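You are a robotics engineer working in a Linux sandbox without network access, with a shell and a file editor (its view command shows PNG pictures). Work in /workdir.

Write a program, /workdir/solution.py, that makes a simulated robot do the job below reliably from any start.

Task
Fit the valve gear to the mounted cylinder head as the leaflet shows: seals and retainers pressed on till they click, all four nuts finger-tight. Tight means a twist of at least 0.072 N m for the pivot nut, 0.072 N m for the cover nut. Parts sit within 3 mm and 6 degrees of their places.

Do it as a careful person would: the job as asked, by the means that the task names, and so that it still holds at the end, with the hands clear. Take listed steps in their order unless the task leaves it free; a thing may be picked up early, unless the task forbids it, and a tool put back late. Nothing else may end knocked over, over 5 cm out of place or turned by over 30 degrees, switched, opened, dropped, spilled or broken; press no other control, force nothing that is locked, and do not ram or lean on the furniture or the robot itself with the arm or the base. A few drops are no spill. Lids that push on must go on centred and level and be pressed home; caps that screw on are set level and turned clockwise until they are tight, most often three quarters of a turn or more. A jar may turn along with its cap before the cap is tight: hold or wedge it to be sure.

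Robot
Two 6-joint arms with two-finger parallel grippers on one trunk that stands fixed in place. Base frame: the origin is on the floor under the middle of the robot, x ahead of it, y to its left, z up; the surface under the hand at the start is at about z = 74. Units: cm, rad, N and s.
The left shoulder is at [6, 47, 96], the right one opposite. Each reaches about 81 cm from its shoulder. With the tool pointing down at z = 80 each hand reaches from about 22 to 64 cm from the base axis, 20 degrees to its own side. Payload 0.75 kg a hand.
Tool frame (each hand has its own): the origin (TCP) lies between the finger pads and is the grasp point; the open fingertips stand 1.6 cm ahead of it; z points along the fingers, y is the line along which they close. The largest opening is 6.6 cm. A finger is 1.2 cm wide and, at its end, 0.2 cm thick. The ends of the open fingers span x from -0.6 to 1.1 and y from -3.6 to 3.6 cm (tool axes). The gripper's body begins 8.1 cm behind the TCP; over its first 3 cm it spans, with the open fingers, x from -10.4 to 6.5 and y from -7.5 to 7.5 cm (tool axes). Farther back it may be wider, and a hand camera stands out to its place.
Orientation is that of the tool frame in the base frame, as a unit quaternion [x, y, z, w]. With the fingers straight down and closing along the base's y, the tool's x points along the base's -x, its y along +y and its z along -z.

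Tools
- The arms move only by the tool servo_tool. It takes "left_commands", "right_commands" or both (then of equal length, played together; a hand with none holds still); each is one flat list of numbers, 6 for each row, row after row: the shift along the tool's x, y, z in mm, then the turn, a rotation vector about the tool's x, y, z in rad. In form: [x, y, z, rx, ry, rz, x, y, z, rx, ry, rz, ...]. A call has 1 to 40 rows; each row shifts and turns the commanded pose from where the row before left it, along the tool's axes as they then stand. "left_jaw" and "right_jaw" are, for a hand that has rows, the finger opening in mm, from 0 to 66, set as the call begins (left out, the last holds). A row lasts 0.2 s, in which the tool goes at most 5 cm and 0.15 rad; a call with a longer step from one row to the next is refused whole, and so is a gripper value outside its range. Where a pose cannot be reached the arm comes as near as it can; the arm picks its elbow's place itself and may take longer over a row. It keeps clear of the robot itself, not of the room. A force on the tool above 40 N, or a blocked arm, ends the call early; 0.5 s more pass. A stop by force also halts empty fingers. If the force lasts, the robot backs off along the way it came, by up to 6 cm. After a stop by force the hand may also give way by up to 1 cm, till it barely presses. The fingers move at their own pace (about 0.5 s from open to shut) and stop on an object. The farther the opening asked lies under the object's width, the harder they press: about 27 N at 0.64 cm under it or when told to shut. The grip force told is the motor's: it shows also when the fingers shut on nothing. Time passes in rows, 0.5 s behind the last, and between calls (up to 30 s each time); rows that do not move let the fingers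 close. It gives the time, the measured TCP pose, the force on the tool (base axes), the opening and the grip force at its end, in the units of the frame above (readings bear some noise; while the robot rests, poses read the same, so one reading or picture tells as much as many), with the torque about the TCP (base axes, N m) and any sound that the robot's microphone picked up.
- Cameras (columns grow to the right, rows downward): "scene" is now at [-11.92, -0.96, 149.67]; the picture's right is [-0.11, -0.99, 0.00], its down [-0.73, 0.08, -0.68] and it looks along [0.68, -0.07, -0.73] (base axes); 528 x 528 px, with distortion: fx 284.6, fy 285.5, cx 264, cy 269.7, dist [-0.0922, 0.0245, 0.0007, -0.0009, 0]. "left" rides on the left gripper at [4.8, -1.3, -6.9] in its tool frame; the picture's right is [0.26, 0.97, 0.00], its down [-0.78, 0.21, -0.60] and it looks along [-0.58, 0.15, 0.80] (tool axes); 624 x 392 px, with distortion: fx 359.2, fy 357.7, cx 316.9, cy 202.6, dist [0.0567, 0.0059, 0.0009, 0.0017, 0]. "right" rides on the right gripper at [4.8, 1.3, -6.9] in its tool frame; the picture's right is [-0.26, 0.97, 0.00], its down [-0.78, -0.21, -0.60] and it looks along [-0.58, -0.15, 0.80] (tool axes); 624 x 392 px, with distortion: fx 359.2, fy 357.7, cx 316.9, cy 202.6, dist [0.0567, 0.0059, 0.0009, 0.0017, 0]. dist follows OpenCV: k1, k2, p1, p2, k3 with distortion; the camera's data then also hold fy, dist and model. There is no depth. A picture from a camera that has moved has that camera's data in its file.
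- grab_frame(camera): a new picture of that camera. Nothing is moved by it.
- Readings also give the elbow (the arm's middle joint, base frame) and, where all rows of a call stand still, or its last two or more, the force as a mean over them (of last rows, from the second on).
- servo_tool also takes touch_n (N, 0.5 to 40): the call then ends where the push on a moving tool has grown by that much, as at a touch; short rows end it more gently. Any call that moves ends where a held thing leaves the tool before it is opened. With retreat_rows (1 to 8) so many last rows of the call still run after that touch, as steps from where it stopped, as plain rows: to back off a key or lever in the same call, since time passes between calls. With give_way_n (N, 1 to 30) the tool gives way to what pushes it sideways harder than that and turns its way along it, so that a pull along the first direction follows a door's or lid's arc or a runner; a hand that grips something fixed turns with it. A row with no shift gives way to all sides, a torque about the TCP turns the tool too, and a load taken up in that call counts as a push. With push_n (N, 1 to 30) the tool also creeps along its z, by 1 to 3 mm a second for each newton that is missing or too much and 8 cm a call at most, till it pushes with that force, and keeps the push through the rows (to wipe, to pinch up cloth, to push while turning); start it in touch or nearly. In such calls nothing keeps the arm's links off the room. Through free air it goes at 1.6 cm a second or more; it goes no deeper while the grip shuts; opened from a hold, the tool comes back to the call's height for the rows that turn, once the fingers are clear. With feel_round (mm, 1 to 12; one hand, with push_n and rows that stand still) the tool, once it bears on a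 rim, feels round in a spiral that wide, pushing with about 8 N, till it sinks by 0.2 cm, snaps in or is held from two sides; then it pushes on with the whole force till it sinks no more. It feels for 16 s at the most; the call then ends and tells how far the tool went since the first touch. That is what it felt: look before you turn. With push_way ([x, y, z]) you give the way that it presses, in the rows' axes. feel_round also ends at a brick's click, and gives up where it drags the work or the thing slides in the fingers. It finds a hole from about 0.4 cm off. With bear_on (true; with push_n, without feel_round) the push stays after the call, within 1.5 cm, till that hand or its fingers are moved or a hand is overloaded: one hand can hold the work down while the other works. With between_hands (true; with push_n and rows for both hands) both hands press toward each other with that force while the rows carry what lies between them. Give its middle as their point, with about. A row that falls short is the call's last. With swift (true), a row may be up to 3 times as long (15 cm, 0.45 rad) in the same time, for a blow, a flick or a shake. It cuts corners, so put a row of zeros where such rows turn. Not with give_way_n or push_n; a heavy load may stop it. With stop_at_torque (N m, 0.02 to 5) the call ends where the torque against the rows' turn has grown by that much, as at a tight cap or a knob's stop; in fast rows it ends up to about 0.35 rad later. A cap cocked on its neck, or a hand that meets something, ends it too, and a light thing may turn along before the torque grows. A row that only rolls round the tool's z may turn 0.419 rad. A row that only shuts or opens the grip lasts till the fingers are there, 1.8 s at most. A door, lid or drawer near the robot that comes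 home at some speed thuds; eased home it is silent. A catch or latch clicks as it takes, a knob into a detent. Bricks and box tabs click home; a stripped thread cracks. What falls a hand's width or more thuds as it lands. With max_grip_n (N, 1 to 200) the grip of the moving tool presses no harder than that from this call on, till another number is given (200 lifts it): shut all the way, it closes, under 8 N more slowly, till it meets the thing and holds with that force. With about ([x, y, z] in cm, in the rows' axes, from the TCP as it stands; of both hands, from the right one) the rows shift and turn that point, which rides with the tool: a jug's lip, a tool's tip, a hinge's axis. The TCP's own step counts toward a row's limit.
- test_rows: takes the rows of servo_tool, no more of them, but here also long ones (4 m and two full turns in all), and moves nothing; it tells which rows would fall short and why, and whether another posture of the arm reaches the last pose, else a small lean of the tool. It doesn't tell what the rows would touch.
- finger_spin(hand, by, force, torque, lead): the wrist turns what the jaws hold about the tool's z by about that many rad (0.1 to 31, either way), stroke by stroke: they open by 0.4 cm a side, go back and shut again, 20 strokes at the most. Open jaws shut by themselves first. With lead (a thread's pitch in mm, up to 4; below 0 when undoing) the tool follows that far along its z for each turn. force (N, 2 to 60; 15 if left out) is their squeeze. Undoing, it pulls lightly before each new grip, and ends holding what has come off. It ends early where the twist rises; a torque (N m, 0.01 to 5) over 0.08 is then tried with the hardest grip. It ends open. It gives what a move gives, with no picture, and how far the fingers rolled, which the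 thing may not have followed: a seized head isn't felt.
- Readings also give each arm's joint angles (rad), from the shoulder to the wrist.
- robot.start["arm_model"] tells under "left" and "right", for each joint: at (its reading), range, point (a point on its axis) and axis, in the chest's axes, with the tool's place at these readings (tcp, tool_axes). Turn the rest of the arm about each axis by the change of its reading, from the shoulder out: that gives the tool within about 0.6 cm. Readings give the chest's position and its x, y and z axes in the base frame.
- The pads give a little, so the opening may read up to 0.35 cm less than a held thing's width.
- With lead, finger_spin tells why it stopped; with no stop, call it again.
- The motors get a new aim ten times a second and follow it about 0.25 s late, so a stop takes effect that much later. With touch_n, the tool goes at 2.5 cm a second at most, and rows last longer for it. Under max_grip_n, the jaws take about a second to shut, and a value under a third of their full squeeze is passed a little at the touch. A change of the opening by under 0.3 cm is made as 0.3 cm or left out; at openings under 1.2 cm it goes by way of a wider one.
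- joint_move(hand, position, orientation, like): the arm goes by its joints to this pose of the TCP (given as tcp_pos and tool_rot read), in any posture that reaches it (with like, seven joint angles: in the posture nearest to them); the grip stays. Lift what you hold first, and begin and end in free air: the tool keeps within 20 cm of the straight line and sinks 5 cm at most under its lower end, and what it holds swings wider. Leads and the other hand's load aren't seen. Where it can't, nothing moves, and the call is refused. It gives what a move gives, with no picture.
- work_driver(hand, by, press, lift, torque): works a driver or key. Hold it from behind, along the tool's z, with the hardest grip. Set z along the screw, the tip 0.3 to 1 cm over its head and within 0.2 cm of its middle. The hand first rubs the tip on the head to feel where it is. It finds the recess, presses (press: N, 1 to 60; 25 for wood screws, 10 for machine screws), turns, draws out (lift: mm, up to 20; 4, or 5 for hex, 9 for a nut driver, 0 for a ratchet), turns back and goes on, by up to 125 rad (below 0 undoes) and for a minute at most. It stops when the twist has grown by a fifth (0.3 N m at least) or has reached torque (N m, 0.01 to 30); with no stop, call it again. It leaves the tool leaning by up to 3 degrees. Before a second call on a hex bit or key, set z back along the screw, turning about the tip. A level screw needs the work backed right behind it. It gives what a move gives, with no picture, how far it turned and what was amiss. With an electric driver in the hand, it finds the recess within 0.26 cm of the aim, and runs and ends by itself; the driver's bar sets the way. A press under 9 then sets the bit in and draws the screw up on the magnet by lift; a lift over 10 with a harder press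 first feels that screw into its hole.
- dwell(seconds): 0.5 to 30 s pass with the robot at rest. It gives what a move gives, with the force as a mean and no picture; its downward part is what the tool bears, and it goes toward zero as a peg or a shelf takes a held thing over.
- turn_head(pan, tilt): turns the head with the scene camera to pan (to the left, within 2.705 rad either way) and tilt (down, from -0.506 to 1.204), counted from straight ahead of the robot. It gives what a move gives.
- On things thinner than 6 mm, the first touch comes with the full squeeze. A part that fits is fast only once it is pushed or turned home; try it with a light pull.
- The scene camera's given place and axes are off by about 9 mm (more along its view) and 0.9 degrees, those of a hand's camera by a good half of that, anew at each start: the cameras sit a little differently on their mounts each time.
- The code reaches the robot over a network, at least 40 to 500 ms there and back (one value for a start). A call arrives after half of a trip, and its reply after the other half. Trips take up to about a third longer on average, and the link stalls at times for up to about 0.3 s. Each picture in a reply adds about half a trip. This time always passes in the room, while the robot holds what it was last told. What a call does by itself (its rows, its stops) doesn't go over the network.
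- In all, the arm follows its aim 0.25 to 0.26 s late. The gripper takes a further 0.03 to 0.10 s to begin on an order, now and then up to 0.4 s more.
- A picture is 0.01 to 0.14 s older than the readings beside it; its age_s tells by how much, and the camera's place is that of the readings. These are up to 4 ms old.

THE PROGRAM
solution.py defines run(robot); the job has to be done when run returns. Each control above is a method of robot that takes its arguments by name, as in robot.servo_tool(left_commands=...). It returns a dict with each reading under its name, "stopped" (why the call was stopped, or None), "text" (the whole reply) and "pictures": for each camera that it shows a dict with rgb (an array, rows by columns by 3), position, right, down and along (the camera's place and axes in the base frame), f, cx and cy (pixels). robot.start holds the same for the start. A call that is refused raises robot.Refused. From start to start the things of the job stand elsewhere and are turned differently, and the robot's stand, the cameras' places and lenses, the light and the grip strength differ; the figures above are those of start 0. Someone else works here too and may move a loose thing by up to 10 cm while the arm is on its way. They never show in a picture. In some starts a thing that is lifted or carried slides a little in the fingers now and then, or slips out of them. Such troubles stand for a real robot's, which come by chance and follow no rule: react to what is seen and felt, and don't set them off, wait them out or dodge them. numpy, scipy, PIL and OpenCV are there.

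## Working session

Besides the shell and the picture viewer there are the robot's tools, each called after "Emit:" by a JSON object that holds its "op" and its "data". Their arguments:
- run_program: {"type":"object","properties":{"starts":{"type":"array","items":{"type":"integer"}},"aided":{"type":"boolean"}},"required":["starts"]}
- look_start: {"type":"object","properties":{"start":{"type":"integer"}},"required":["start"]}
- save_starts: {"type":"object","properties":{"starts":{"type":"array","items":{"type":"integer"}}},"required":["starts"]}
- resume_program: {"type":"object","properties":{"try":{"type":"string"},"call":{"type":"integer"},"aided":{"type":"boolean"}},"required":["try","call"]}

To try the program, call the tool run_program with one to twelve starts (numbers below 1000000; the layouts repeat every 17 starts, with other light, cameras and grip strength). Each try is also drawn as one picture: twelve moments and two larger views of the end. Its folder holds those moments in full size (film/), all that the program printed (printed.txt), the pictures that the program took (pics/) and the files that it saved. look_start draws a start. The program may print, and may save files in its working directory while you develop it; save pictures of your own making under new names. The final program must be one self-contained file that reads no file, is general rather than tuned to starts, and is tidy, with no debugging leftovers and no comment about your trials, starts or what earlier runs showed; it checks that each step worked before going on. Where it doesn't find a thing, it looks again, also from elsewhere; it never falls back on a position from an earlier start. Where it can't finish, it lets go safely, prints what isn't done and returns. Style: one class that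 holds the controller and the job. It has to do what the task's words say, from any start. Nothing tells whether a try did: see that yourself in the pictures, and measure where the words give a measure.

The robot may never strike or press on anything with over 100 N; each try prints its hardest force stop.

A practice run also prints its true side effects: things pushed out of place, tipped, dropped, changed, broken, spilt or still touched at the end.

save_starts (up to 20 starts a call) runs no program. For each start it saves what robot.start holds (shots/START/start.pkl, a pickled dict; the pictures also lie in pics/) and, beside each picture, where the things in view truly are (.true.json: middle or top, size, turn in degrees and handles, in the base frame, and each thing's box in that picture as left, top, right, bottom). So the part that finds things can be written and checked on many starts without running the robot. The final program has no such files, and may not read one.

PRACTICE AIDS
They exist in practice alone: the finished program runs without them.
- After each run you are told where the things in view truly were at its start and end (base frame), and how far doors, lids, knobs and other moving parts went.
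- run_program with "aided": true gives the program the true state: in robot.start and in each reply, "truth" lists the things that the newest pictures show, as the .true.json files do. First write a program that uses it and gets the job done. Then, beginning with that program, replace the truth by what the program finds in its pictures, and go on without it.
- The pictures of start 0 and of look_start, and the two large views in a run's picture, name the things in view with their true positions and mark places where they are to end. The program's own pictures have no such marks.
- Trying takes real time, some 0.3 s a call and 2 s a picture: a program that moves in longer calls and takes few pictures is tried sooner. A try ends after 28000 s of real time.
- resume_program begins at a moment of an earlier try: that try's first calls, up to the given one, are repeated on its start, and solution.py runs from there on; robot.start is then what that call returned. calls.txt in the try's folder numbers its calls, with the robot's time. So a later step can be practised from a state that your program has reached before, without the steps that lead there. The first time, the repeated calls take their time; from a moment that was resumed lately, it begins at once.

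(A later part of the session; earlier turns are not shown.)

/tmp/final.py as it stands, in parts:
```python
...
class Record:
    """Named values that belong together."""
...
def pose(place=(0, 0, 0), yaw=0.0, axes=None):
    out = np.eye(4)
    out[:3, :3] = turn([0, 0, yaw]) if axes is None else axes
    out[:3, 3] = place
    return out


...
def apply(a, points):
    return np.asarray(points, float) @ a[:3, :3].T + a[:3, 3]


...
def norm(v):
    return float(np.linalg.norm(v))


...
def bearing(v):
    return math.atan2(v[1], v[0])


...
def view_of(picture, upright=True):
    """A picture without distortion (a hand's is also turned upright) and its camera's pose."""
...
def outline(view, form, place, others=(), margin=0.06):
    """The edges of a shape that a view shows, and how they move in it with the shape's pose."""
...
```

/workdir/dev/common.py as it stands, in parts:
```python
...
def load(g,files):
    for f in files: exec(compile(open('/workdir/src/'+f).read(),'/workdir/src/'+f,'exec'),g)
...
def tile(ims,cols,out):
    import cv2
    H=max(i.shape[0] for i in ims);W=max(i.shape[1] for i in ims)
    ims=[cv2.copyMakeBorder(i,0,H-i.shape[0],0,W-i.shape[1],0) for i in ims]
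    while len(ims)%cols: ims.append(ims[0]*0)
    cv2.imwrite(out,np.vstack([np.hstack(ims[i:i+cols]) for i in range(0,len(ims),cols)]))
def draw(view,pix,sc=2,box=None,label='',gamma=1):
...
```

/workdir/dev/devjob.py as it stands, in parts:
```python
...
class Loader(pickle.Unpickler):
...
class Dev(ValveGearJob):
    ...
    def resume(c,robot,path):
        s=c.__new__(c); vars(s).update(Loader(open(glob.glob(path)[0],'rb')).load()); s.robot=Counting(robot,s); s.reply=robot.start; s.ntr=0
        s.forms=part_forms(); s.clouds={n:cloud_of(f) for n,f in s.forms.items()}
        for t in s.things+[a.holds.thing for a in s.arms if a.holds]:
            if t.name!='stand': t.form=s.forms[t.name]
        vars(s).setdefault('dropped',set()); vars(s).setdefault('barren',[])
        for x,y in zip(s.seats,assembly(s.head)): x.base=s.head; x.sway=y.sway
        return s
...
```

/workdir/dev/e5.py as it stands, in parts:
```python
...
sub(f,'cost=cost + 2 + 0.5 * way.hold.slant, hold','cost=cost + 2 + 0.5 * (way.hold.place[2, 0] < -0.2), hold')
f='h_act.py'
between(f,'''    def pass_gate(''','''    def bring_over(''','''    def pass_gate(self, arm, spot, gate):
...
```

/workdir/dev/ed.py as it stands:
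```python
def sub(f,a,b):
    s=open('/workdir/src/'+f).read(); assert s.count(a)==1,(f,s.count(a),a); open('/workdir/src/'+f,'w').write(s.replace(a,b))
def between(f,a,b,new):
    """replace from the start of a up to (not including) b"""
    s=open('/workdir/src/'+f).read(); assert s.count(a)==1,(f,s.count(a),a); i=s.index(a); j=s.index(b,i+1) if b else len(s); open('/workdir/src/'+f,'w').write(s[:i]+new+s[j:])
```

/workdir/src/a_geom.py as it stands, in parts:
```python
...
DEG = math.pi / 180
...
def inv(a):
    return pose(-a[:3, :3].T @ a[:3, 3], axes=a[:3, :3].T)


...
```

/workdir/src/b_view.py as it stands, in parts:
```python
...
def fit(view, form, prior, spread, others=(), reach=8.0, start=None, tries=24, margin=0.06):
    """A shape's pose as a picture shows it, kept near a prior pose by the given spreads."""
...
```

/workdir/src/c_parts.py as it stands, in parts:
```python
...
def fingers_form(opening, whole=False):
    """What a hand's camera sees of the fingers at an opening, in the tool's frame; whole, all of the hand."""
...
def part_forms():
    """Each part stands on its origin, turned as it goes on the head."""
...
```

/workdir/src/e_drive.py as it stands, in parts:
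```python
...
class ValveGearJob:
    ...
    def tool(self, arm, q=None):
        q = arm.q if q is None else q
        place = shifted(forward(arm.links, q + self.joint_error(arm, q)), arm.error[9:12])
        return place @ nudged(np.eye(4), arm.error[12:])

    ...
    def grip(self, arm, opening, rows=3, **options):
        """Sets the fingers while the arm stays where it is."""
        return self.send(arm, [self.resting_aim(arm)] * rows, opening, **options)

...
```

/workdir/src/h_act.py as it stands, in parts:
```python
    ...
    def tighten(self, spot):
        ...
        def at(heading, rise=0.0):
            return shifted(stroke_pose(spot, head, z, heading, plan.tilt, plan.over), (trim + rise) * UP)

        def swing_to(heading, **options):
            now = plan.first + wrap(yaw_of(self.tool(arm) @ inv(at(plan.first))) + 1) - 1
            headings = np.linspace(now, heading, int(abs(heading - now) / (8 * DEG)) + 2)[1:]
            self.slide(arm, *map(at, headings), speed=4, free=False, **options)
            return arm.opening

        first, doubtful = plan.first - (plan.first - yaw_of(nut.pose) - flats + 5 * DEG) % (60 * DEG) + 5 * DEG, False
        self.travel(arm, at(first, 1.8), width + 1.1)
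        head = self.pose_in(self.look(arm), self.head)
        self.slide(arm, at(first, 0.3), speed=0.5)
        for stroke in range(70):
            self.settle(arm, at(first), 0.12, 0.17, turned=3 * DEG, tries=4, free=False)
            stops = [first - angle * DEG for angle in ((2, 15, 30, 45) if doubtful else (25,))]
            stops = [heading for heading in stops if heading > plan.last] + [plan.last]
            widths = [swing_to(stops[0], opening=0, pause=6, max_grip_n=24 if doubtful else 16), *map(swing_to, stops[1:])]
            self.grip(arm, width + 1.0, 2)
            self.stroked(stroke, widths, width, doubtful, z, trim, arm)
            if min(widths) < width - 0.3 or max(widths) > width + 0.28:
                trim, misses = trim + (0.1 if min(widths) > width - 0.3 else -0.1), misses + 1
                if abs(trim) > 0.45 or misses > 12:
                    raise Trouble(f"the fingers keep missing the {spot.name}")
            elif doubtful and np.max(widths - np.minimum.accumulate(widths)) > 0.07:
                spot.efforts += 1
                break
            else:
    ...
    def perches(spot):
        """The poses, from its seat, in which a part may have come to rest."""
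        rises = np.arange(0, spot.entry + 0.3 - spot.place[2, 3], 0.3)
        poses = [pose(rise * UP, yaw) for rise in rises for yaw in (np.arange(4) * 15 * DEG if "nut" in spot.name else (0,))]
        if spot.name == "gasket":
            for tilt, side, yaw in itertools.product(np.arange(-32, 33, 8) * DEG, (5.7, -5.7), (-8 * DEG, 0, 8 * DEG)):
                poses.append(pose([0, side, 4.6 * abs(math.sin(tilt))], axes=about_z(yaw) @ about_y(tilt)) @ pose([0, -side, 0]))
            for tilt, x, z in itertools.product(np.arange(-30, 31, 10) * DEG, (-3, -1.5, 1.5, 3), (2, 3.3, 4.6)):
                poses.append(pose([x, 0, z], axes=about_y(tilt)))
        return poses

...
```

```bash
cd /workdir; cat > /tmp/t8.py <<'E'
import sys; sys.path.insert(0,'/workdir/dev')
exec(open('/workdir/dev/devjob.py').read())
def moves(run):
    f=open('/workdir/runs/%s/moves.pkl'%run,'rb'); out=[]
    while 1:
        try: out.append(Loader(f).load())
        except EOFError: return out
run=sys.argv[1]; t0,t1=map(float,sys.argv[3:5])
J=Dev.resume(Record(start={'clock':0}),'/workdir/runs/%s/ck_%s.pkl'%(run,sys.argv[2])); spot=J.seats[int(sys.argv[2])-1]
for m in moves(run):
    if t0<m['t0']<t1:
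        arm=[a for a in J.arms if a.name==m['arm']][0]; H=inv(J.head.pose)
        def tip(q): T=H@J.tool(arm,q); return (apply(T,[0,0,1.6])-[*spot.place[:2,3],0]).round(2), round(bearing(T[:3,2])/DEG)
        print('%.0f'%m['t0'],m['by'],len(m['path']),'goal',*tip(m['path'][-1]),'got',*tip(m['q1']),m['ok'])
E
OMP_NUM_THREADS=1 python3 /tmp/t8.py 045_start84 13 1850 1900; cat src/e_drive.py | sed -n '/def glide/,$p'
```

```text
1853 settle 1 goal [ 0.27 -0.06 13.71] -15 got [ 0.24  0.06 13.68] -15 True
1854 swing_to 8 goal [ 0.21 -0.16 13.71] -40 got [ 0.21 -0.18 13.8 ] -40 True
1858 swing_to 10 goal [ 0.07 -0.25 13.71] -75 got [ 0.06 -0.29 13.8 ] -76 True
1862 swing_to 16 goal [ 0.27 -0.06 13.71] -15 got [ 0.28  0.04 13.66] -15 True
1865 swing_to 8 goal [ 0.21 -0.16 13.71] -40 got [ 0.22 -0.2  13.64] -40 True
1870 swing_to 10 goal [ 0.07 -0.25 13.71] -75 got [ 0.04 -0.28 13.66] -76 True
1873 swing_to 16 goal [ 0.27 -0.06 13.71] -15 got [ 0.26  0.15 13.67] -15 True
1877 settle 1 goal [ 0.27 -0.06 13.71] -15 got [ 0.28  0.14 13.7 ] -15 True
1878 settle 1 goal [ 0.27 -0.06 13.71] -15 got [ 0.32  0.06 13.73] -15 True
1878 swing_to 8 goal [ 0.21 -0.16 13.71] -40 got [ 0.15 -0.13 13.09] -40 True
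1883 swing_to 10 goal [ 0.07 -0.25 13.71] -75 got [ 0.01 -0.23 13.33] -76 True
1887 swing_to 16 goal [ 0.27 -0.06 13.81] -15 got [ 0.32  0.18 13.75] -15 True
1890 settle 1 goal [ 0.27 -0.06 13.81] -15 got [ 0.34  0.1  13.81] -15 True
1891 settle 1 goal [ 0.27 -0.06 13.81] -15 got [ 0.36 -0.08 14.54] -15 True
1892 settle 1 goal [ 0.27 -0.06 13.81] -15 got [ 0.35 -0.04 13.96] -15 True
1893 swing_to 8 goal [ 0.22 -0.16 13.81] -40 got [ 0.15 -0.12 13.62] -40 True
1897 swing_to 10 goal [ 0.07 -0.25 13.81] -75 got [ 0.03 -0.22 13.6 ] -76 True
    def glide(self, arm, path, speed=4.0, free=True, push=None, pause=0, **options):
        """Moves through joint waypoints, leading each joint by its lag; speed is in cm a row."""
        path = np.array([arm.q, *path])
        poses = [forward(arm.links, q) for q in path]
        steps = np.array([step_between(a, b) for a, b in zip(poses, poses[1:])])
        spare = SHOULDER - np.abs([weight_on(arm.links, q)[1] for q in path[1:]])
        spare -= 1.5 * bool(arm.holds and arm.holds.thing.name == "cover")
        lengths = np.max([np.linalg.norm(steps[:, :3], axis=1), np.linalg.norm(steps[:, 3:], axis=1) * 28,
                          np.abs(np.diff(path, axis=0)).max(1) * 24,
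                          -np.diff(path[:, 1]) / DEG / np.maximum(spare, 0.25) * speed], 0)
        marks = np.r_[0, np.cumsum(lengths + 1e-9)]
        count = int(marks[-1] / speed + (2.5 if marks[-1] > 2 * speed else 1.0))
        pace = np.minimum(np.minimum(np.arange(count) + 0.6, count - np.arange(count) - 0.4), 2)
        middle, edge = self.lag_at(arm, arm.q, np.zeros(6)), self.lag_at(arm, arm.q, np.ones(6))
        moving = np.ptp(path, axis=0) > 0.35 * LAG_NOISE
        way, last, aims = ((arm.aim - arm.q - middle) / (edge - middle)).clip(-1, 1), arm.q, []
        for mark in np.cumsum(pace) / pace.sum() * marks[-1]:
            q = np.array([np.interp(mark, marks, column) for column in path.T])
            way, last, lead = (way + (q - last) / (0.2 * LAG_NOISE)).clip(-1, 1) * moving, q, 0
            if push is not None:
                lead = GIVE * (jacobian_of(arm.links, q)[:3].T @ push) / 100
                way = (lead / (0.1 * DEG)).clip(-1, 1)
            aims.append(q + self.lag_at(arm, q, way) + lead)
        arm.way = way
        done = self.send(arm, [arm.aim] * pause + aims, **options)
        if free and push is None:
            if not done:
                raise Trouble("the arm was stopped on its way")
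            self.learn_lag(arm, marks[-1])
        return done

    def line(self, arm, goals, start=None):
        """Joint waypoints along straight lines through the tool poses, or None if they leave the reach."""
        here, path = self.tool(arm) if start is None else start, []
        for goal in goals:
            step = step_between(here, goal)
            count = int(max(norm(step[:3]) / 1.0, norm(step[3:]) / 0.1)) + 1
            path += [self.joints_near(arm, blend(here, goal, (k + 1) / count)) for k in range(count)]
            here = goal
        if any(q is None for q in path) or np.abs(np.diff([path[0], *path], axis=0)).max() > 0.8:
            return None
        return path

    def slide(self, arm, *goals, speed=1.5, **options):
        path = self.line(arm, goals)
        if path is None:
            raise Trouble("a pose is out of reach")
        return self.glide(arm, path, speed, **options)

    def wiggle(self, arm, goal, radius, loops):
        """Moves to a pose while the wrist draws small circles."""
        end, count = self.joints_near(arm, goal), 8 * loops
        if end is None:
            raise Trouble("a pose is out of reach")
        path, angles = np.linspace(arm.q, end, count + 1)[1:], np.arange(1, count + 1) * math.pi / 4
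        swing = radius / arm.links.hand * np.minimum(np.minimum(angles / 4, (angles[-1] - angles) / 2), 1)
        path[:, 3] += swing * np.sin(angles) / max(math.sin(end[4]), 0.4)
        path[:, 4] += swing * np.cos(angles)
        return self.glide(arm, path, max(radius, norm(step_between(self.tool(arm), goal)[:3]) / count), free=False)

    def settle(self, arm, goal, across, height, point=(0, 0, 1.4), turned=1.2 * DEG, tries=5, free=True):
        """Corrects the tool till a point that rides with it lies where the goal has it, asking less with each try."""
        for count in range(tries):
            here, slack = self.tool(arm), 1.25 ** count
            miss = (apply(goal, point) - apply(here, point)) / slack
            if norm(miss[:2]) < across and abs(miss[2]) < height and norm(step_between(here, goal)[3:]) < turned * slack:
                return
            end = self.joints_near(arm, goal)
            if count and norm(miss) > 0.25 and end is not None:
                arm.lag[:, 0] += 0.7 * (end - arm.q).clip(-1.5 * DEG, 1.5 * DEG)
                self.doubt_lag(arm)
            self.slide(arm, goal, speed=0.6, free=free)

    def grip(self, arm, opening, rows=3, **options):
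        """Sets the fingers while the arm stays where it is."""
        return self.send(arm, [self.resting_aim(arm)] * rows, opening, **options)

    def shut(self, arm, force):
        """Closes the fingers with this force, and waits till they stand still."""
        for _ in range(8):
            was = arm.opening
            self.grip(arm, 0, 4, max_grip_n=force)
            if was - arm.opening < 0.03:
                break
```

```bash
cd /workdir; cat >> /tmp/t8.py <<'E'
        print('       dq',np.degrees(m['path'][-1]-m['q0']).round(2),'aim-goal',np.degrees(m['aim']-m['path'][-1]).round(2),'got-goal',np.degrees(m['q1']-m['path'][-1]).round(2),'way',m['way'].round(1)); print('       lag0',np.degrees(m['lag'][:,0]).round(2), 'q',m['q1'].round(2))
E
OMP_NUM_THREADS=1 python3 /tmp/t8.py 045_start84 13 1864 1896; sed -n '1,/def glide/p' src/e_drive.py
```

```text
1865 swing_to 8 goal [ 0.21 -0.16 13.71] -40 got [ 0.22 -0.2  13.64] -40 True
       dq [  5.92 -10.08  19.72 -23.63 -21.38  36.69] aim-goal [ 0.09 -2.53 -1.52  0.2   0.89  0.1 ] got-goal [ 0.02  0.6  -1.4  -0.6   1.51  0.62] way [ 1. -1.  1. -1. -1.  1.]
       lag0 [-0.08  0.4  -1.6   0.3   1.41 -0.05] q [-0.83  0.93  0.84  0.12  0.59 -0.17]
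1870 swing_to 10 goal [ 0.07 -0.25 13.71] -75 got [ 0.04 -0.28 13.66] -76 True
       dq [  8.64   7.66 -14.74 -42.08  16.82  62.13] aim-goal [ 0.09  0.33 -2.39 -0.07  1.46  0.1 ] got-goal [ 0.06  0.69 -1.36  0.06  1.09  0.2 ] way [ 1.  1. -1. -1.  1.  1.]
       lag0 [-0.08  0.4  -1.6   0.3   1.41 -0.05] q [-0.67  1.07  0.56 -0.61  0.9   0.91]
1873 swing_to 16 goal [ 0.27 -0.06 13.71] -15 got [ 0.26  0.15 13.67] -15 True
       dq [-14.65   0.53   1.18  66.41  -0.77 -99.93] aim-goal [-0.25  0.33 -2.39  0.65  1.45 -0.2 ] got-goal [ 0.08 -0.54  1.07  0.18 -0.25 -0.16] way [-1.  1. -1.  1.  1. -1.]
       lag0 [-0.08  0.4  -1.6   0.3   1.41 -0.05] q [-0.93  1.08  0.55  0.55  0.92 -0.83]
1877 settle 1 goal [ 0.27 -0.06 13.71] -15 got [ 0.28  0.14 13.7 ] -15 True
       dq [-0.08  0.54 -1.07 -0.18  0.25  0.16] aim-goal [-0.25  0.33 -2.39  0.39  1.45  0.1 ] got-goal [ 0.07 -0.38  0.7   0.18 -0.03 -0.17] way [-1.  1. -1. -1.  1.  1.]
       lag0 [-0.08  0.4  -1.6   0.3   1.41 -0.05] q [-0.93  1.08  0.55  0.55  0.92 -0.83]
1878 settle 1 goal [ 0.27 -0.06 13.71] -15 got [ 0.32  0.06 13.73] -15 True
       dq [-0.07  0.38 -0.7  -0.18  0.03  0.17] aim-goal [-0.25  0.33 -2.39  0.39  1.22  0.1 ] got-goal [ 0.    0.14 -0.31  0.19  0.44 -0.17] way [-1.  1. -1. -1.  0.  1.]
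       lag0 [-0.08  0.4  -1.6   0.3   1.41 -0.05] q [-0.93  1.09  0.53  0.55  0.93 -0.83]
1878 swing_to 8 goal [ 0.21 -0.16 13.71] -40 got [ 0.15 -0.13 13.09] -40 True
       dq [  5.9   -9.9   19.43 -23.8  -21.17  37.09] aim-goal [ 0.09 -2.53 -1.52  0.2   0.89  0.1 ] got-goal [ 0.02  0.81 -0.87 -0.51  1.    0.2 ] way [ 1. -1.  1. -1. -1.  1.]
       lag0 [-0.08  0.4  -1.6   0.3   1.41 -0.05] q [-0.83  0.93  0.85  0.12  0.58 -0.18]
1883 swing_to 10 goal [ 0.07 -0.25 13.71] -75 got [ 0.01 -0.23 13.33] -76 True
       dq [  8.63   7.45 -15.28 -42.17  17.33  62.54] aim-goal [ 0.09  0.33 -2.39 -0.07  1.46  0.1 ] got-goal [ 0.08  1.17 -1.86  0.25  1.49  0.18] way [ 1.  1. -1. -1.  1.  1.]
       lag0 [-0.08  0.4  -1.6   0.3   1.41 -0.05] q [-0.67  1.08  0.55 -0.61  0.91  0.91]
1887 swing_to 16 goal [ 0.27 -0.06 13.81] -15 got [ 0.32  0.18 13.75] -15 True
       dq [-14.66   0.31   0.95  65.83  -1.   -99.63] aim-goal [-0.25  0.33 -2.39  0.65  1.45 -0.2 ] got-goal [ 0.1  -0.4   0.85  0.26 -0.14 -0.17] way [-1.  1. -1.  1.  1. -1.]
       lag0 [-0.08  0.4  -1.6   0.3   1.41 -0.05] q [-0.93  1.08  0.55  0.55  0.92 -0.83]
1890 settle 1 goal [ 0.27 -0.06 13.81] -15 got [ 0.34  0.1  13.81] -15 True
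       dq [-0.1   0.4  -0.85 -0.26  0.14  0.17] aim-goal [-0.25  0.33 -2.39  0.39  1.45  0.1 ] got-goal [ 0.04  0.04 -0.07  0.27  0.3  -0.27] way [-1.  1. -1. -1.  1.  1.]
       lag0 [-0.08  0.4  -1.6   0.3   1.41 -0.05] q [-0.93  1.09  0.53  0.55  0.93 -0.83]
1891 settle 1 goal [ 0.27 -0.06 13.81] -15 got [ 0.36 -0.08 14.54] -15 True
       dq [-0.04 -0.04  0.07 -0.27 -0.3   0.27] aim-goal [-0.25 -2.61 -1.52  0.39  0.98  0.1 ] got-goal [ 0.02 -0.   -1.26 -0.32  0.89  0.74] way [-1. -1.  1. -1. -1.  1.]
       lag0 [-0.08  0.4  -1.6   0.3   1.41 -0.05] q [-0.93  1.09  0.51  0.54  0.94 -0.81]
1892 settle 1 goal [ 0.27 -0.06 13.81] -15 got [ 0.35 -0.04 13.96] -15 True
       dq [-0.02  0.    1.26  0.32 -0.89 -0.74] aim-goal [-0.26 -1.14 -0.64  0.87  0.36 -0.72] got-goal [ 0.02  0.09 -0.38  0.08  0.21 -0.04] way [-1.  0.  1.  1. -1. -1.]
       lag0 [-0.09  0.4  -0.72  0.52  0.79 -0.57] q [-0.93  1.09  0.53  0.54  0.93 -0.83]
1893 swing_to 8 goal [ 0.22 -0.16 13.81] -40 got [ 0.15 -0.12 13.62] -40 True
       dq [  5.88  -9.89  19.56 -23.66 -20.94  36.9 ] aim-goal [ 0.08 -2.52 -0.64  0.43  0.27 -0.42] got-goal [-0.07  0.36 -0.68  0.05  1.05 -0.02] way [ 1. -1.  1. -1. -1.  1.]
       lag0 [-0.09  0.4  -0.72  0.52  0.79 -0.57] q [-0.83  0.92  0.85  0.13  0.58 -0.18]


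# ----------------------------------------------------------------------------- the job

# A joint trails its command by bias + way * play + load * sag + way * |load| * drag (degrees, N m).
LAG = np.array([[0, 0.14, 0, 0], [0, 0.45, -0.13, 0.06], [0, 0.42, -0.05, 0], [0, 0.15, -0.6, 0], [0, 0.2, -0.3, 0],
                [0, 0.12, 0, 0]]) * DEG
LAG_SPREAD = np.array([[0.1, 0.05, 0, 0], [0.4, 0.25, 0.04, 0.03], [0.3, 0.2, 0.06, 0.02], [0.15, 0.05, 0.3, 0],
                       [0.2, 0.08, 0.3, 0], [0.2, 0.05, 0, 0]]) * DEG
LAG_NOISE = np.array([0.06, 0.1, 0.13, 0.12, 0.13, 0.14]) * DEG
COMMAND_NOISE = np.repeat([0.07, 0.15 * DEG], 3)
GIVE = np.array([0.33, 0.33, 0.3, 0.6, 0.55, 1.0]) * DEG
SHOULDER = 12.9  # a shoulder lifts by a degree a row for each N m that its load stays below this

# What the readings miss: six joint offsets, three joints' bending, the base's place, the hand's seat.
ERROR_SPREAD = np.r_[np.array([1.2, 1.2, 1.5, 4, 4, 5, 0.05, 0.1, 0.3]) * DEG, [0.15] * 3, [0.08] * 3, [0.3 * DEG] * 3]
BENDING = [1, 2, 4]


class Trouble(Exception):
    """A step did not go as planned."""


SETBACKS = (Trouble, ValueError, LookupError, cv2.error)


class ValveGearJob:
    """Drives both arms by their cameras and fits the valve gear, part by part."""

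    def __init__(self, robot):
        self.robot, self.reply, self.sounds = robot, robot.start, []
        self.forms = part_forms()
        self.clouds = {name: cloud_of(form) for name, form in self.forms.items()}
        self.shell = cloud_of(shape(fingers_form(6.6, True).solids[-4:]), 1.5)
        self.things, self.sightings, self.seats, self.head = [], [], assembly(None), None
        self.shunned, self.tried = collections.Counter(), None
        self.lost_at, self.dropped, self.barren = None, set(), []
        self.arms = [self.new_arm(name, 18 * k) for k, name in enumerate(("left", "right"))]
        self.belief = np.diag(np.tile(ERROR_SPREAD, 2) ** 2)
        self.take_in(robot.start)

    def new_arm(self, name, first):
        start = self.robot.start
        links = links_of(start["arm_model"][name], np.array(start["chest position"]))
        mount = inv(self.read_pose(start, name)) @ view_of(start["pictures"][name]).read
        return Record(name=name, links=links, side=np.sign(links.shoulder[1]), mount=mount, error=np.zeros(18),
                      slots=np.arange(first, first + 18), lag=LAG.copy(), lag_cover=[np.diag(s ** 2) for s in LAG_SPREAD],
                      aim=None, command=None, way=np.zeros(6), synced=False, holds=None, parked=False, bench=np.array([150.0, 120.0, 84.0]))

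    # ------------------------------------------------------------------------ readings

    @staticmethod
    def read_pose(reply, name):
        return pose(reply[name + "_tcp_pos"], axes=Rotation.from_quat(reply[name + "_tool_rot"]).as_matrix())

    def call(self, control, **arguments):
        try:
            reply = getattr(self.robot, control)(**arguments)
        except self.robot.Refused as refusal:
            raise Trouble(f"the robot refused a call ({refusal})") from refusal
        self.take_in(reply)
        return reply

    def take_in(self, reply):
        self.reply = reply
        self.sounds += [word for word in ("click", "snap", "thud", "crack") if word in reply["text"]]
        weights = np.repeat([100, 700], 3)
        for arm in self.arms:
            q = np.array(reply[arm.name + "_joint angles"])[JOINTS] * arm.links.signs
            miss = step_between(forward(arm.links, q), self.read_pose(reply, arm.name)) * weights
            rates = jacobian_of(arm.links, q) * weights[:, None]
            arm.q = q + np.linalg.solve(rates.T @ rates + np.eye(6) * 1500 ** 2, rates.T @ miss)
            arm.opening, arm.squeeze = reply[arm.name + "_grip_width"], reply[arm.name + "_finger_force"]
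            arm.force = np.array(reply.get(arm.name + "_mean force", reply[arm.name + "_contact_force"]))

    # ------------------------------------------------------------- where the hands truly are

    @staticmethod
    def joint_error(arm, q):
        error = arm.error[:6].copy()
        error[BENDING] += arm.error[6:9] * weight_on(arm.links, q)[BENDING]
        return error

    def tool(self, arm, q=None):
        q = arm.q if q is None else q
        place = shifted(forward(arm.links, q + self.joint_error(arm, q)), arm.error[9:12])
        return place @ nudged(np.eye(4), arm.error[12:])

    def joints_for(self, arm, tool):
        """The joint readings at which the tool truly has this pose, or None if there are none."""
        q = inverse(arm.links, shifted(tool @ inv(nudged(np.eye(4), arm.error[12:])), -arm.error[9:12]))
        if q is not None:
            q = wrap(q - self.joint_error(arm, q - arm.error[:6]))
            if np.all((q > arm.links.limits[:, 0] + 0.02) & (q < arm.links.limits[:, 1] - 0.02)) and q[2] > 0.33:
                return q
        return None

    def joints_near(self, arm, tool):
        """Like joints_for, but leans the tool a little about its fingertips where that brings it within reach."""
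        tip = apply(tool, [0, 0, 1.6])
        for angle in np.arange(0, 7, 1.5) * DEG:
            for axis in np.vstack([np.eye(3), -np.eye(3)]):
                swing = turn(axis * angle)
                q = self.joints_for(arm, pose(tip - swing @ tip, axes=swing) @ tool)
                if q is not None:
                    return q
        return None

    def error_rates(self, arm, q, point):
        """How a pose seen at this point moves with each of the arm's errors."""
        tool, points, axes = forward(arm.links, q + self.joint_error(arm, q), True)
        joints = np.vstack([np.cross(axes, point - points).T, axes.T])
        return np.c_[joints, (joints * weight_on(arm.links, q))[:, BENDING], np.eye(6)[:, :3],
                     carried_to(point, tool[:3, 3]) @ np.kron(np.eye(2), tool[:3, :3])]

    # ------------------------------------------------------------------------- motion

    @staticmethod
    def lag_terms(arm, q, way):
        load = weight_on(arm.links, q)
        return np.c_[np.ones(6), way, load, way * np.abs(load)]

    def lag_at(self, arm, q, way):
        return np.sum(arm.lag * self.lag_terms(arm, q, way), 1)

    def resting_aim(self, arm):
        """The joint commands under which the arm stays where it is."""
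        return arm.q + self.lag_at(arm, arm.q, np.zeros(6))

    @staticmethod
    def doubt_lag(arm):
        for cover, noise in zip(arm.lag_cover, LAG_NOISE):
            cover[0, 0] += (4 * noise) ** 2

    def learn_lag(self, arm, distance):
        """After a move through free air, updates how far each joint trails its command."""
        terms = self.lag_terms(arm, arm.q, arm.way)
        noise = LAG_NOISE ** 2 + np.linalg.pinv(jacobian_of(arm.links, arm.q)) ** 2 @ COMMAND_NOISE ** 2
        for j, cover in enumerate(arm.lag_cover):
            cover[0, 0] += (LAG_NOISE[j] * (0.2 + 0.04 * min(distance, 25))) ** 2
            if abs(arm.way[j]) > 0.95:
                gain = cover @ terms[j] / (terms[j] @ cover @ terms[j] + noise[j])
                arm.lag[j] += gain * np.clip(arm.aim[j] - arm.q[j] - arm.lag[j] @ terms[j], -1.5 * DEG, 1.5 * DEG)
                cover -= np.outer(gain, terms[j] @ cover)
        arm.lag[:, 1] = arm.lag[:, 1].clip(0.3 * LAG[:, 1], 2.5 * LAG[:, 1])

    def sync(self, arm, q=None):
        """Commands the arm by an absolute pose, so that its command is known exactly again."""
        q = self.resting_aim(arm) if q is None else q
        place, arm.synced = forward(arm.links, q), True
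        self.call("joint_move", hand=arm.name, position=place[:3, 3].tolist(),
                  orientation=Rotation.from_matrix(place[:3, :3]).as_quat().tolist(),
                  like=np.insert(q * arm.links.signs, 2, 0).tolist())
        arm.aim, arm.command = q, place

    def send(self, arm, aims, opening=None, **options):
        """Plays joint commands, a row each; tells whether they ran through."""
        rows = []
        for aim in aims:
            start, goal = arm.command, forward(arm.links, aim)
            step = step_between(start, goal)
            count = int(max(norm(step[:3]) / 4.8, norm(step[3:]) / 0.145)) + 1
            for k in range(count):
                rest = inv(arm.command) @ nudged(start, step * (k + 1) / count)
                shift, swing = np.round(rest[:3, 3], 2), np.round(turn_vector(rest), 3)
                rows.append([*shift * 10, *swing])
                arm.command = arm.command @ pose(shift, axes=turn(swing))
        if opening is not None:
            options[arm.name + "_jaw"] = float(np.clip(opening * 10, 0, 66))
        arm.aim, arm.parked = aims[-1], False
        for first in range(0, len(rows), 40):
            reply = self.call("servo_tool", **{arm.name + "_commands": np.ravel(rows[first:first + 40]).tolist()}, **options)
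            stopped = reply["stopped"] or "commanded pose" in reply["text"] or "out of reach" in reply["text"]
            if stopped:
                arm.aim, arm.synced = self.resting_aim(arm), False
                arm.command = forward(arm.links, arm.aim)
                self.doubt_lag(arm)
            if arm.holds and ("left the tool" in reply["text"] or arm.opening < 0.4 * arm.holds.hold.width):
                self.tried = None
                raise Trouble(f"the {arm.holds.thing.name} has left the fingers")
            if stopped:
                return False
        return True

    def glide(self, arm, path, speed=4.0, free=True, push=None, pause=0, **options):
```

```bash
cd /workdir; python3 - <<'E'
import sys; sys.path.insert(0,'dev')
from ed import *
sub('h_act.py','''            widths = [swing_to(stops[0], opening=0, pause=6, max_grip_n=24 if doubtful else 16), *map(swing_to, stops[1:])]
            self.grip(arm, width + 1.0, 2)
''','''            self.grip(arm, 0, 5, max_grip_n=24 if doubtful else 16)
            if arm.opening > width + 0.12:
                self.grip(arm, 0, 2)
            sunk = apply(at(first), [0, 0, 1.6])[2] - apply(self.tool(arm), [0, 0, 1.6])[2] > 0.3
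            widths = [math.inf] if sunk or arm.opening > width + 0.24 else [*map(swing_to, stops)]
            self.grip(arm, width + 1.0, 2)
''')
sub('h_act.py','''        def swing_to(heading, **options):''','''        def swing_to(heading):''')
sub('h_act.py','''speed=4, free=False, **options)
            return arm.opening''','''speed=4, free=False)
            return arm.opening''')
sub('h_act.py','''itertools.product(np.arange(-30, 31, 10) * DEG, (-3, -1.5, 1.5, 3), (2, 3.3, 4.6)):''','''itertools.product(np.arange(-30, 31, 10) * DEG, (-3, -1.5, 0, 1.5, 3), (2, 3.3, 4.6)):''')
E
grep -n 'CHECKPOINT 07' -A42 runs/045_start82/log.txt | cut -c1-170 | grep -v 'head score'
cat > /tmp/t9.py <<'E'
import sys; sys.path.insert(0,'/workdir/dev')
exec(open('/workdir/dev/devjob.py').read())
F=part_forms(); R={True:[],False:[]}
for run in ('72','83','82','70'):
  for p in sorted(glob.glob('/workdir/runs/045_start%s/v*.pkl'%run))[12::2]:
    d=pickle.load(open(p,'rb')); P=[q for n,q in d['things'] if n=='stand']
    if not P or (d['holds'] and d['holds'][0]=='rod'): continue
    v=view_of(d['picture']); v.pose=d['pose']; v.held=[(fingers_form(round(d['opening'],2)),inv(d['mount']))]
    s=fit(v,F['stand'],P[0],[.4,.4,.2,.01,.01,.05])
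    if s.length<25: continue
    for y in (2,-2):
        out=[]
        for S in (P[0],s.pose):
            place=S@pose([0,y,.4]); f=fit(v,F['rod'],place,[.2,.2,.2,.02,.02,.001],[(F['stand'],S)]); out+=[round(f.score,2),int(f.length)]
        if f.length<12: continue
        there=any(t['name']=='push rod' and t['tilt'] in(0,1,2,178,179,180) and norm(np.array(t['centre'][:2])-place[:2,3])<1.2 for t in d['truth'])
        R[there].append((*out,round(s.score,2),run,p[-7:-4]))
for k in R: print(k,len(R[k]),sorted(R[k],key=lambda r:r[2] if k else -max(r[2],r[0]))[:14], np.percentile([r[2] for r in R[k]],[10,50,90]))
E
OMP_NUM_THREADS=1 python3 /tmp/t9.py
```

```text
359:1045 #438 CHECKPOINT 07 call 438
360-1045 #438   shove option 3.0 -135 inf
361-1045 #438   shove option 3.0 -112 inf
362-1045 #438   shove option 3.0 -90 inf
363-1045 #438   shove option 4.5 -157 inf
364-1045 #438   shove option 4.5 -45 inf
365-1045 #438   shove option 7.5 -180 1.33
366-1045 #438 SHOVE rocker [ 48.84 -26.47] [-4.5  -0.03  0.  ] right fingers 40.0 True
367-1045 #438   before TRUE [-0.8 -8.6  0. ] yaw -6 tilt 0
368-1083 #440   v117 rocker score 0.67 len 80 sur 1.9 mm [ 2.5  1.3 -1.7] deg [-0.8 -1.2 -0.3]
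371-1106 #447    finds [('sticks', 0.9, 0), ('cover nut', 1.06, 0), ('rocker', 0.92, 0), ('rocker', 0.92, 0), ('pivot nut', 0.97, 0)]
372-1106 #447 explored right 84.55 {}
373-1106 #447   after TRUE [-3.9 -8.3  0. ] yaw -8 tilt 0 expected [-0.79 -8.61]
374-1106 #447   shove option 3.0 -157 inf
375-1106 #447   shove option 3.0 -135 inf
376-1106 #447   shove option 3.0 -112 inf
377-1106 #447   shove option 3.0 -90 inf
378-1106 #447   shove option 3.0 -67 inf
379-1106 #447   shove option 4.5 -180 2.27
380-1106 #447 SHOVE rocker [ 46.07 -26.16] [-4.5  -0.03  0.  ] right fingers 30.0 True
381-1106 #447   before TRUE [-3.9 -8.3  0. ] yaw -8 tilt 0
382-1145 #449   v119 rocker score 0.72 len 89 sur 2.0 mm [-1.1  0.5 -2.4] deg [ 0.2 -0.9 -0.4]
385-1167 #456    finds [('sticks', 0.93, 0), ('rocker', 1.05, 0), ('cover nut', 1.14, 0), ('pivot nut', 0.99, 0), ('rocker', 0.88, 0)]
386-1167 #456 explored right 82.29 {}
387-1167 #456   after TRUE [-7.1 -8.3  0. ] yaw -4 tilt 0 expected [-3.87 -8.37]
388-1167 #456   shove option 1.5 -180 2.81
389-1167 #456   shove option 1.5 -157 inf
390-1167 #456   shove option 1.5 -135 inf
391-1167 #456   shove option 1.5 -112 inf
392-1167 #456   shove option 1.5 -90 2.64
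393-1167 #456   shove option 1.5 -67 1.42
394-1167 #456 SHOVE rocker [ 42.99 -26.05] [ 1.17 -2.76  0.  ] right fingers 20.0 True
395-1167 #456   before TRUE [-7.1 -8.3  0. ] yaw -4 tilt 0
396-1200 #458   v121 rocker score 0.68 len 160 sur 1.1 mm [-1.1 -0.8 -0.7] deg [-0.1 -0.9 -0.1]
399-1224 #466    finds [('sticks', 0.88, 0), ('cover nut', 1.06, 0), ('rocker', 0.96, 0), ('pivot nut', 1.05, 0), ('rocker', 0.91, 0)]
400-1224 #466 explored right 84.12 {}
401-1224 #466   after TRUE [-6.7 -9.8  0. ] yaw -1 tilt 0 expected [-7.03 -8.36]
True 55 [(0.35, 36, 0.32, 37, 0.89, '82', '087'), (0.54, 25, 0.48, 37, 0.68, '83', '019'), (0.57, 26, 0.61, 27, 0.88, '72', '043'), (0.62, 37, 0.61, 38, 0.74, '82', '021'), (0.64, 38, 0.64, 39, 0.82, '82', '023'), (0.67, 35, 0.66, 37, 0.88, '83', '111'), (0.67, 28, 0.66, 29, 0.93, '82', '057'), (0.66, 50, 0.66, 51, 0.75, '82', '093'), (0.66, 71, 0.67, 73, 0.88, '72', '043'), (0.41, 12, 0.67, 25, 0.68, '83', '019'), (0.68, 24, 0.68, 25, 0.91, '72', '079'), (0.68, 38, 0.68, 38, 0.86, '72', '085'), (0.7, 36, 0.7, 36, 0.82, '83', '095'), (0.69, 47, 0.7, 48, 0.83, '82', '029')] [0.66 0.78 0.89]
False 143 [(0.98, 24, 0.98, 24, 0.87, '82', '279'), (0.87, 12, 0.86, 12, 0.81, '82', '109'), (0.82, 55, 0.83, 53, 0.75, '82', '093'), (0.8, 60, 0.79, 63, 0.79, '83', '155'), (0.77, 100, 0.76, 101, 0.72, '82', '083'), (0.75, 66, 0.75, 67, 0.8, '83', '147'), (0.75, 65, 0.75, 66, 0.81, '83', '151'), (0.75, 65, 0.75, 66, 0.8, '83', '159'), (0.73, 28, 0.69, 26, 0.4, '72', '221'), (0.72, 75, 0.73, 74, 0.76, '83', '143'), (0.73, 19, 0.73, 19, 0.85, '82', '081'), (0.7, 35, 0.55, 30, 0.88, '83', '161'), (0.68, 38, 0.69, 38, 0.93, '72', '119'), (0.65, 19, 0.69, 18, 0.82, '82', '085')] [0.18 0.29 0.64]
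```

```bash
cd /workdir; cat > /tmp/t10.py <<'E'
import sys; sys.path.insert(0,'/workdir/dev')
exec(open('/workdir/dev/devjob.py').read())
F=part_forms(); ims=[]
for run,k in (('83',155),('83',143),('82',93),('82',279),('72',119),('72',221),('82',83),('82',109),('82',87)):
    d=pickle.load(open('/workdir/runs/045_start%s/v%03d.pkl'%(run,k),'rb')); P=[q for n,q in d['things'] if n=='stand'][0]
    v=view_of(d['picture']); v.pose=d['pose']; v.held=[(fingers_form(round(d['opening'],2)),inv(d['mount']))]
    print(run,k,P[:2,3].round(1),[(t['centre'],t['tilt']) for t in d['truth'] if t['name']=='push rod'])
    ims.append(draw(v,[outline(v,F['rod'],fit(v,F['rod'],P@pose([0,y,.4]),[.2,.2,.2,.02,.02,.001],[(F['stand'],P)]).pose,[(F['stand'],P)]).pixels for y in (2,-2)],.9,label='%s %d'%(run,k)))
tile(ims,3,'/tmp/m.png')
E
OMP_NUM_THREADS=1 python3 /tmp/t10.py; grep -n 'PLAN rod' -A26 runs/045_start82/log.txt | head -64 | cut -c1-170 | grep -v 'head score'
```

```text
83 155 [40.2 44.1] [([35.7, 46.4, 76.3], 67), ([40.4, 42.2, 79.8], 3)]
83 143 [40.2 44.1] [([35.7, 46.4, 76.3], 67), ([40.4, 42.2, 79.8], 3)]
82 93 [40.2  4.2] [([40.5, 6.0, 79.8], 0), ([40.7, 1.9, 79.8], 3)]
82 279 [40.2  4.2] []
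72 119 [40.4 29.4] [([52.8, 9.3, 81.0], 0), ([40.4, 26.8, 77.7], 90)]
72 221 [40.4 29.5] [([52.8, 9.3, 81.0], 0), ([40.4, 26.8, 77.7], 90)]
82 83 [40.2  4.2] [([40.5, 6.0, 79.8], 0), ([40.7, 1.9, 79.8], 3)]
82 109 [40.2  4.1] [([40.5, 6.0, 79.8], 0), ([40.7, 1.9, 79.8], 3)]
82 87 [40.2  4.2] [([40.5, 6.0, 79.8], 0), ([40.7, 1.9, 79.8], 3)]
584:1800 #634 PLAN rod [40.15  6.21] right t25 B c0.9 at[0. 0.] h81>110 
585-1804 #636   v169 stand score 0.58 len 121 sur 1.4 mm [ 0.3 -0.4  2. ] deg [ 0.2 -0.3 -0.3]
586-1804 #636   v169 stand score 0.56 len 121 sur 1.3 mm [-1.7 -0.3  2.3] deg [ 0.7 -0.4 -0.1]
587-1804 #636   v169 cover score 0.77 len 122 sur 1.1 mm [ 0.6 -0.3 -1.6] deg [-0.4 -0.2 -0.1]
588-1806 #638   v170 stand score 0.45 len 133 sur 2.4 mm [-0.5 -0.7  1.9] deg [-0.2  0.2 -0.4]
589-1806 #638   v170 stand score 0.58 len 136 sur 2.4 mm [-2.7 -0.8  2.5] deg [-0.3  1.4 -0.1]
590-1813 #643 gripped rod 0.48 26.3
591-1820 #646   v171 rod score 0.87 len 19 sur 0.9 mm [0.2 0.3 0.6] deg [-0.2 -0.3 -0. ]
593-1821 #648   v172 rod score 0.81 len 21 sur 0.2 mm [-0.1  0.1  0.2] deg [ 0.1  0.  -0. ]
595-1824 #650     over 9.50 mm [0.3 0.2] z 9.66 deg [-0.  -0.  -0.2] F [8. 3. 1.] w 0.48
596-1826 #653   v173 rod score 0.87 len 22 sur 0.4 mm [0.1 1.  0. ] deg [ 0.5 -0.1 -0. ]
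598-1826 #653     past mm [-0.6  0.2] z 9.02 deg [ 0.6  0.1 -0.5] F [-4. -2.  1.] w 0.48 TRUE [2.8 2.1 9.1] yaw 29 tilt 0
599-1831 #657     over 8.40 mm [-0.9 -0.7] z 8.65 deg [-0.1  0.2 -0.2] F [ 1.  1. -4.] w 0.48
600-1839 #660   v174 rod score 0.84 len 23 sur 0.2 mm [-0.3  0.6  0.1] deg [ 0.4  0.2 -0.1]
602-1839 #660     past mm [-1.9 -0.1] z 7.67 deg [ 0.3  0.6 -0.1] F [-8. -4. -2.] w 0.48 TRUE [2.8 2.2 7.7] yaw 29 tilt 0
603-1842 #661     down mm [-1.5 -1.1] z 6.45 deg [-0.4  0.4 -0. ] F [-2. -2.  0.] w 0.48
604-1844 #662     down mm [-1.2 -0.3] z 5.11 deg [-0.1  0.4 -0.4] F [2. 0. 2.] w 0.48
605-1846 #663     down mm [-1.6  0.1] z 4.0 deg [ 0.2  0.3 -0. ] F [2. 1. 2.] w 0.48
606-1848 #664     down mm [-1.2 -0.8] z 2.9 deg [-0.1  0.2 -0.3] F [1. 1. 2.] w 0.48
607-1850 #665     down mm [-1.3 -0.8] z 1.83 deg [-0.1  0.2 -0.3] F [3. 1. 2.] w 0.48
609-1856 #669 INSPECT v175 rod score 0.72 sure 0.77 len 30 seat 0.77 other 0.64 [2.78 2.15 1.49] yaw 80 tilt 1 True TRUE [2.8 2.1 1.6] yaw 29 tilt 0
610-1856 #669 DONE rod TRUE [2.8 2.1 1.6] yaw 29 tilt 0
--
636:1918 #686 PLAN rod [32.91  9.13] right t75 B c6.6 at[0. 0.] h115>110 
637-1952 #688   v181 rod score 0.66 len 97 sur 0.8 mm [-3.  -1.2  0.6] deg [ 0.2 -0.4  0.3]
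638-1952 #688   v181 stand score 0.59 len 113 sur 1.9 mm [-1.8  0.7  0.5] deg [0.2 0.5 0.4]
639-1954 #690   v182 rod score 0.61 len 104 sur 0.8 mm [ 0.3 -0.3  0.2] deg [ 0.2  0.1 -0.3]
640-1966 #700 gripped rod 0.45 26.3
641-1974 #703   v183 rod score 0.73 len 19 sur 3.2 mm [-1.   5.1  2.8] deg [3.  0.3 0.2]
642-1974 #703   v183 rod score 0.81 len 22 sur 1.3 mm [-3.   8.6  4.8] deg [ 5.7  2.  -0.3]
643-1974 #703   v183 rod score 0.80 len 22 sur 1.0 mm [-3.3  9.1  4.9] deg [ 6.   2.2 -0.3]
645-1977 #705   v184 rod score 0.75 len 22 sur 1.0 mm [-1.9  3.4  0.7] deg [ 2.   1.1 -0.1]
647-1982 #709     over 9.50 mm [-0.8  0.4] z 9.72 deg [ 0.1 -0.   0.3] F [ 0.  1. -3.] w 0.45
648-1985 #712   v185 rod score 0.74 len 22 sur 0.5 mm [-1.2  1.7  0.1] deg [ 0.9  0.7 -0. ]
650-1985 #712     past mm [-2.3  2.1] z 9.24 deg [ 1.2  0.7 -0.1] F [-3. -0.  4.] w 0.45 TRUE [ 3.  -2.5  9.4] yaw 129 tilt 177
651-1987 #714   v186 rod score 0.73 len 22 sur 0.3 mm [-0.6  0.7 -0. ] deg [0.4 0.3 0. ]
653-1991 #717     over 9.50 mm [0.6 0.1] z 9.62 deg [-0.1  0.  -0.1] F [11.  1. -2.] w 0.45
654-1999 #720   v187 rod score 0.76 len 22 sur 0.4 mm [-0.3 -0.2  0.1] deg [-0.2  0.1  0.1]
656-1999 #720     past mm [-2.4 -0.8] z 8.88 deg [-0.   0.5 -0.1] F [-8. -1.  2.] w 0.45 TRUE [ 3.1 -2.8  9.1] yaw 129 tilt 173
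657-2003 #723     over 8.40 mm [-0.2 -0.4] z 8.75 deg [-0.1 -0.3 -0. ] F [-4. -1.  1.] w 0.45
658-2011 #726   v188 rod score 0.69 len 22 sur 0.3 mm [-0.4  0.  -0.1] deg [-0.1  0.2  0. ]
660-2011 #726     past mm [-0.1  0.8] z 8.13 deg [ 0.1 -0.   0.1] F [-2.  0.  2.] w 0.45 TRUE [ 3.3 -2.7  8.4] yaw 129 tilt 173
661-2013 #728   v189 rod score 0.75 len 22 sur 0.2 mm [-0.3 -0.1 -0.1] deg [-0.1  0.1  0. ]
--
713:2127 #776 PLAN rod [51.22 -0.62] left t75 A c8.1 at[0. 0.] h91>-109 STAGE [40.18  2.21]
714-2166 #779   v206 rod score 0.59 len 78 sur 0.9 mm [ 5.   1.4 -0.1] deg [ 0.1 -0.2 -5.3]
716-2166 #779   v206 stand score 0.15 len 8 sur 0.3 mm [0.1 0.1 0.2] deg [ 0.   0.1 -0.1]
717-2166 #779   v206 stand score 0.33 len 16 sur 2.5 mm [6.8 4.  1.1] deg [ 0.1 -0.2 -0.5]
718-2166 #779   v206 cover score 0.74 len 203 sur 2.3 mm [ 0.9  2.  -1.2] deg [ 0.5 -0.4  0. ]
719-2166 #779   v206 cover nut score 0.78 len 90 sur 0.8 mm [ 2.1  2.7 -1.2] deg [ 1.9 -1.4 -5.9]
720-2168 #781   v207 rod score 0.78 len 88 sur 1.2 mm [ 0.1 -0.2 -0.8] deg [ 0.3  0.1 -0.6]
```

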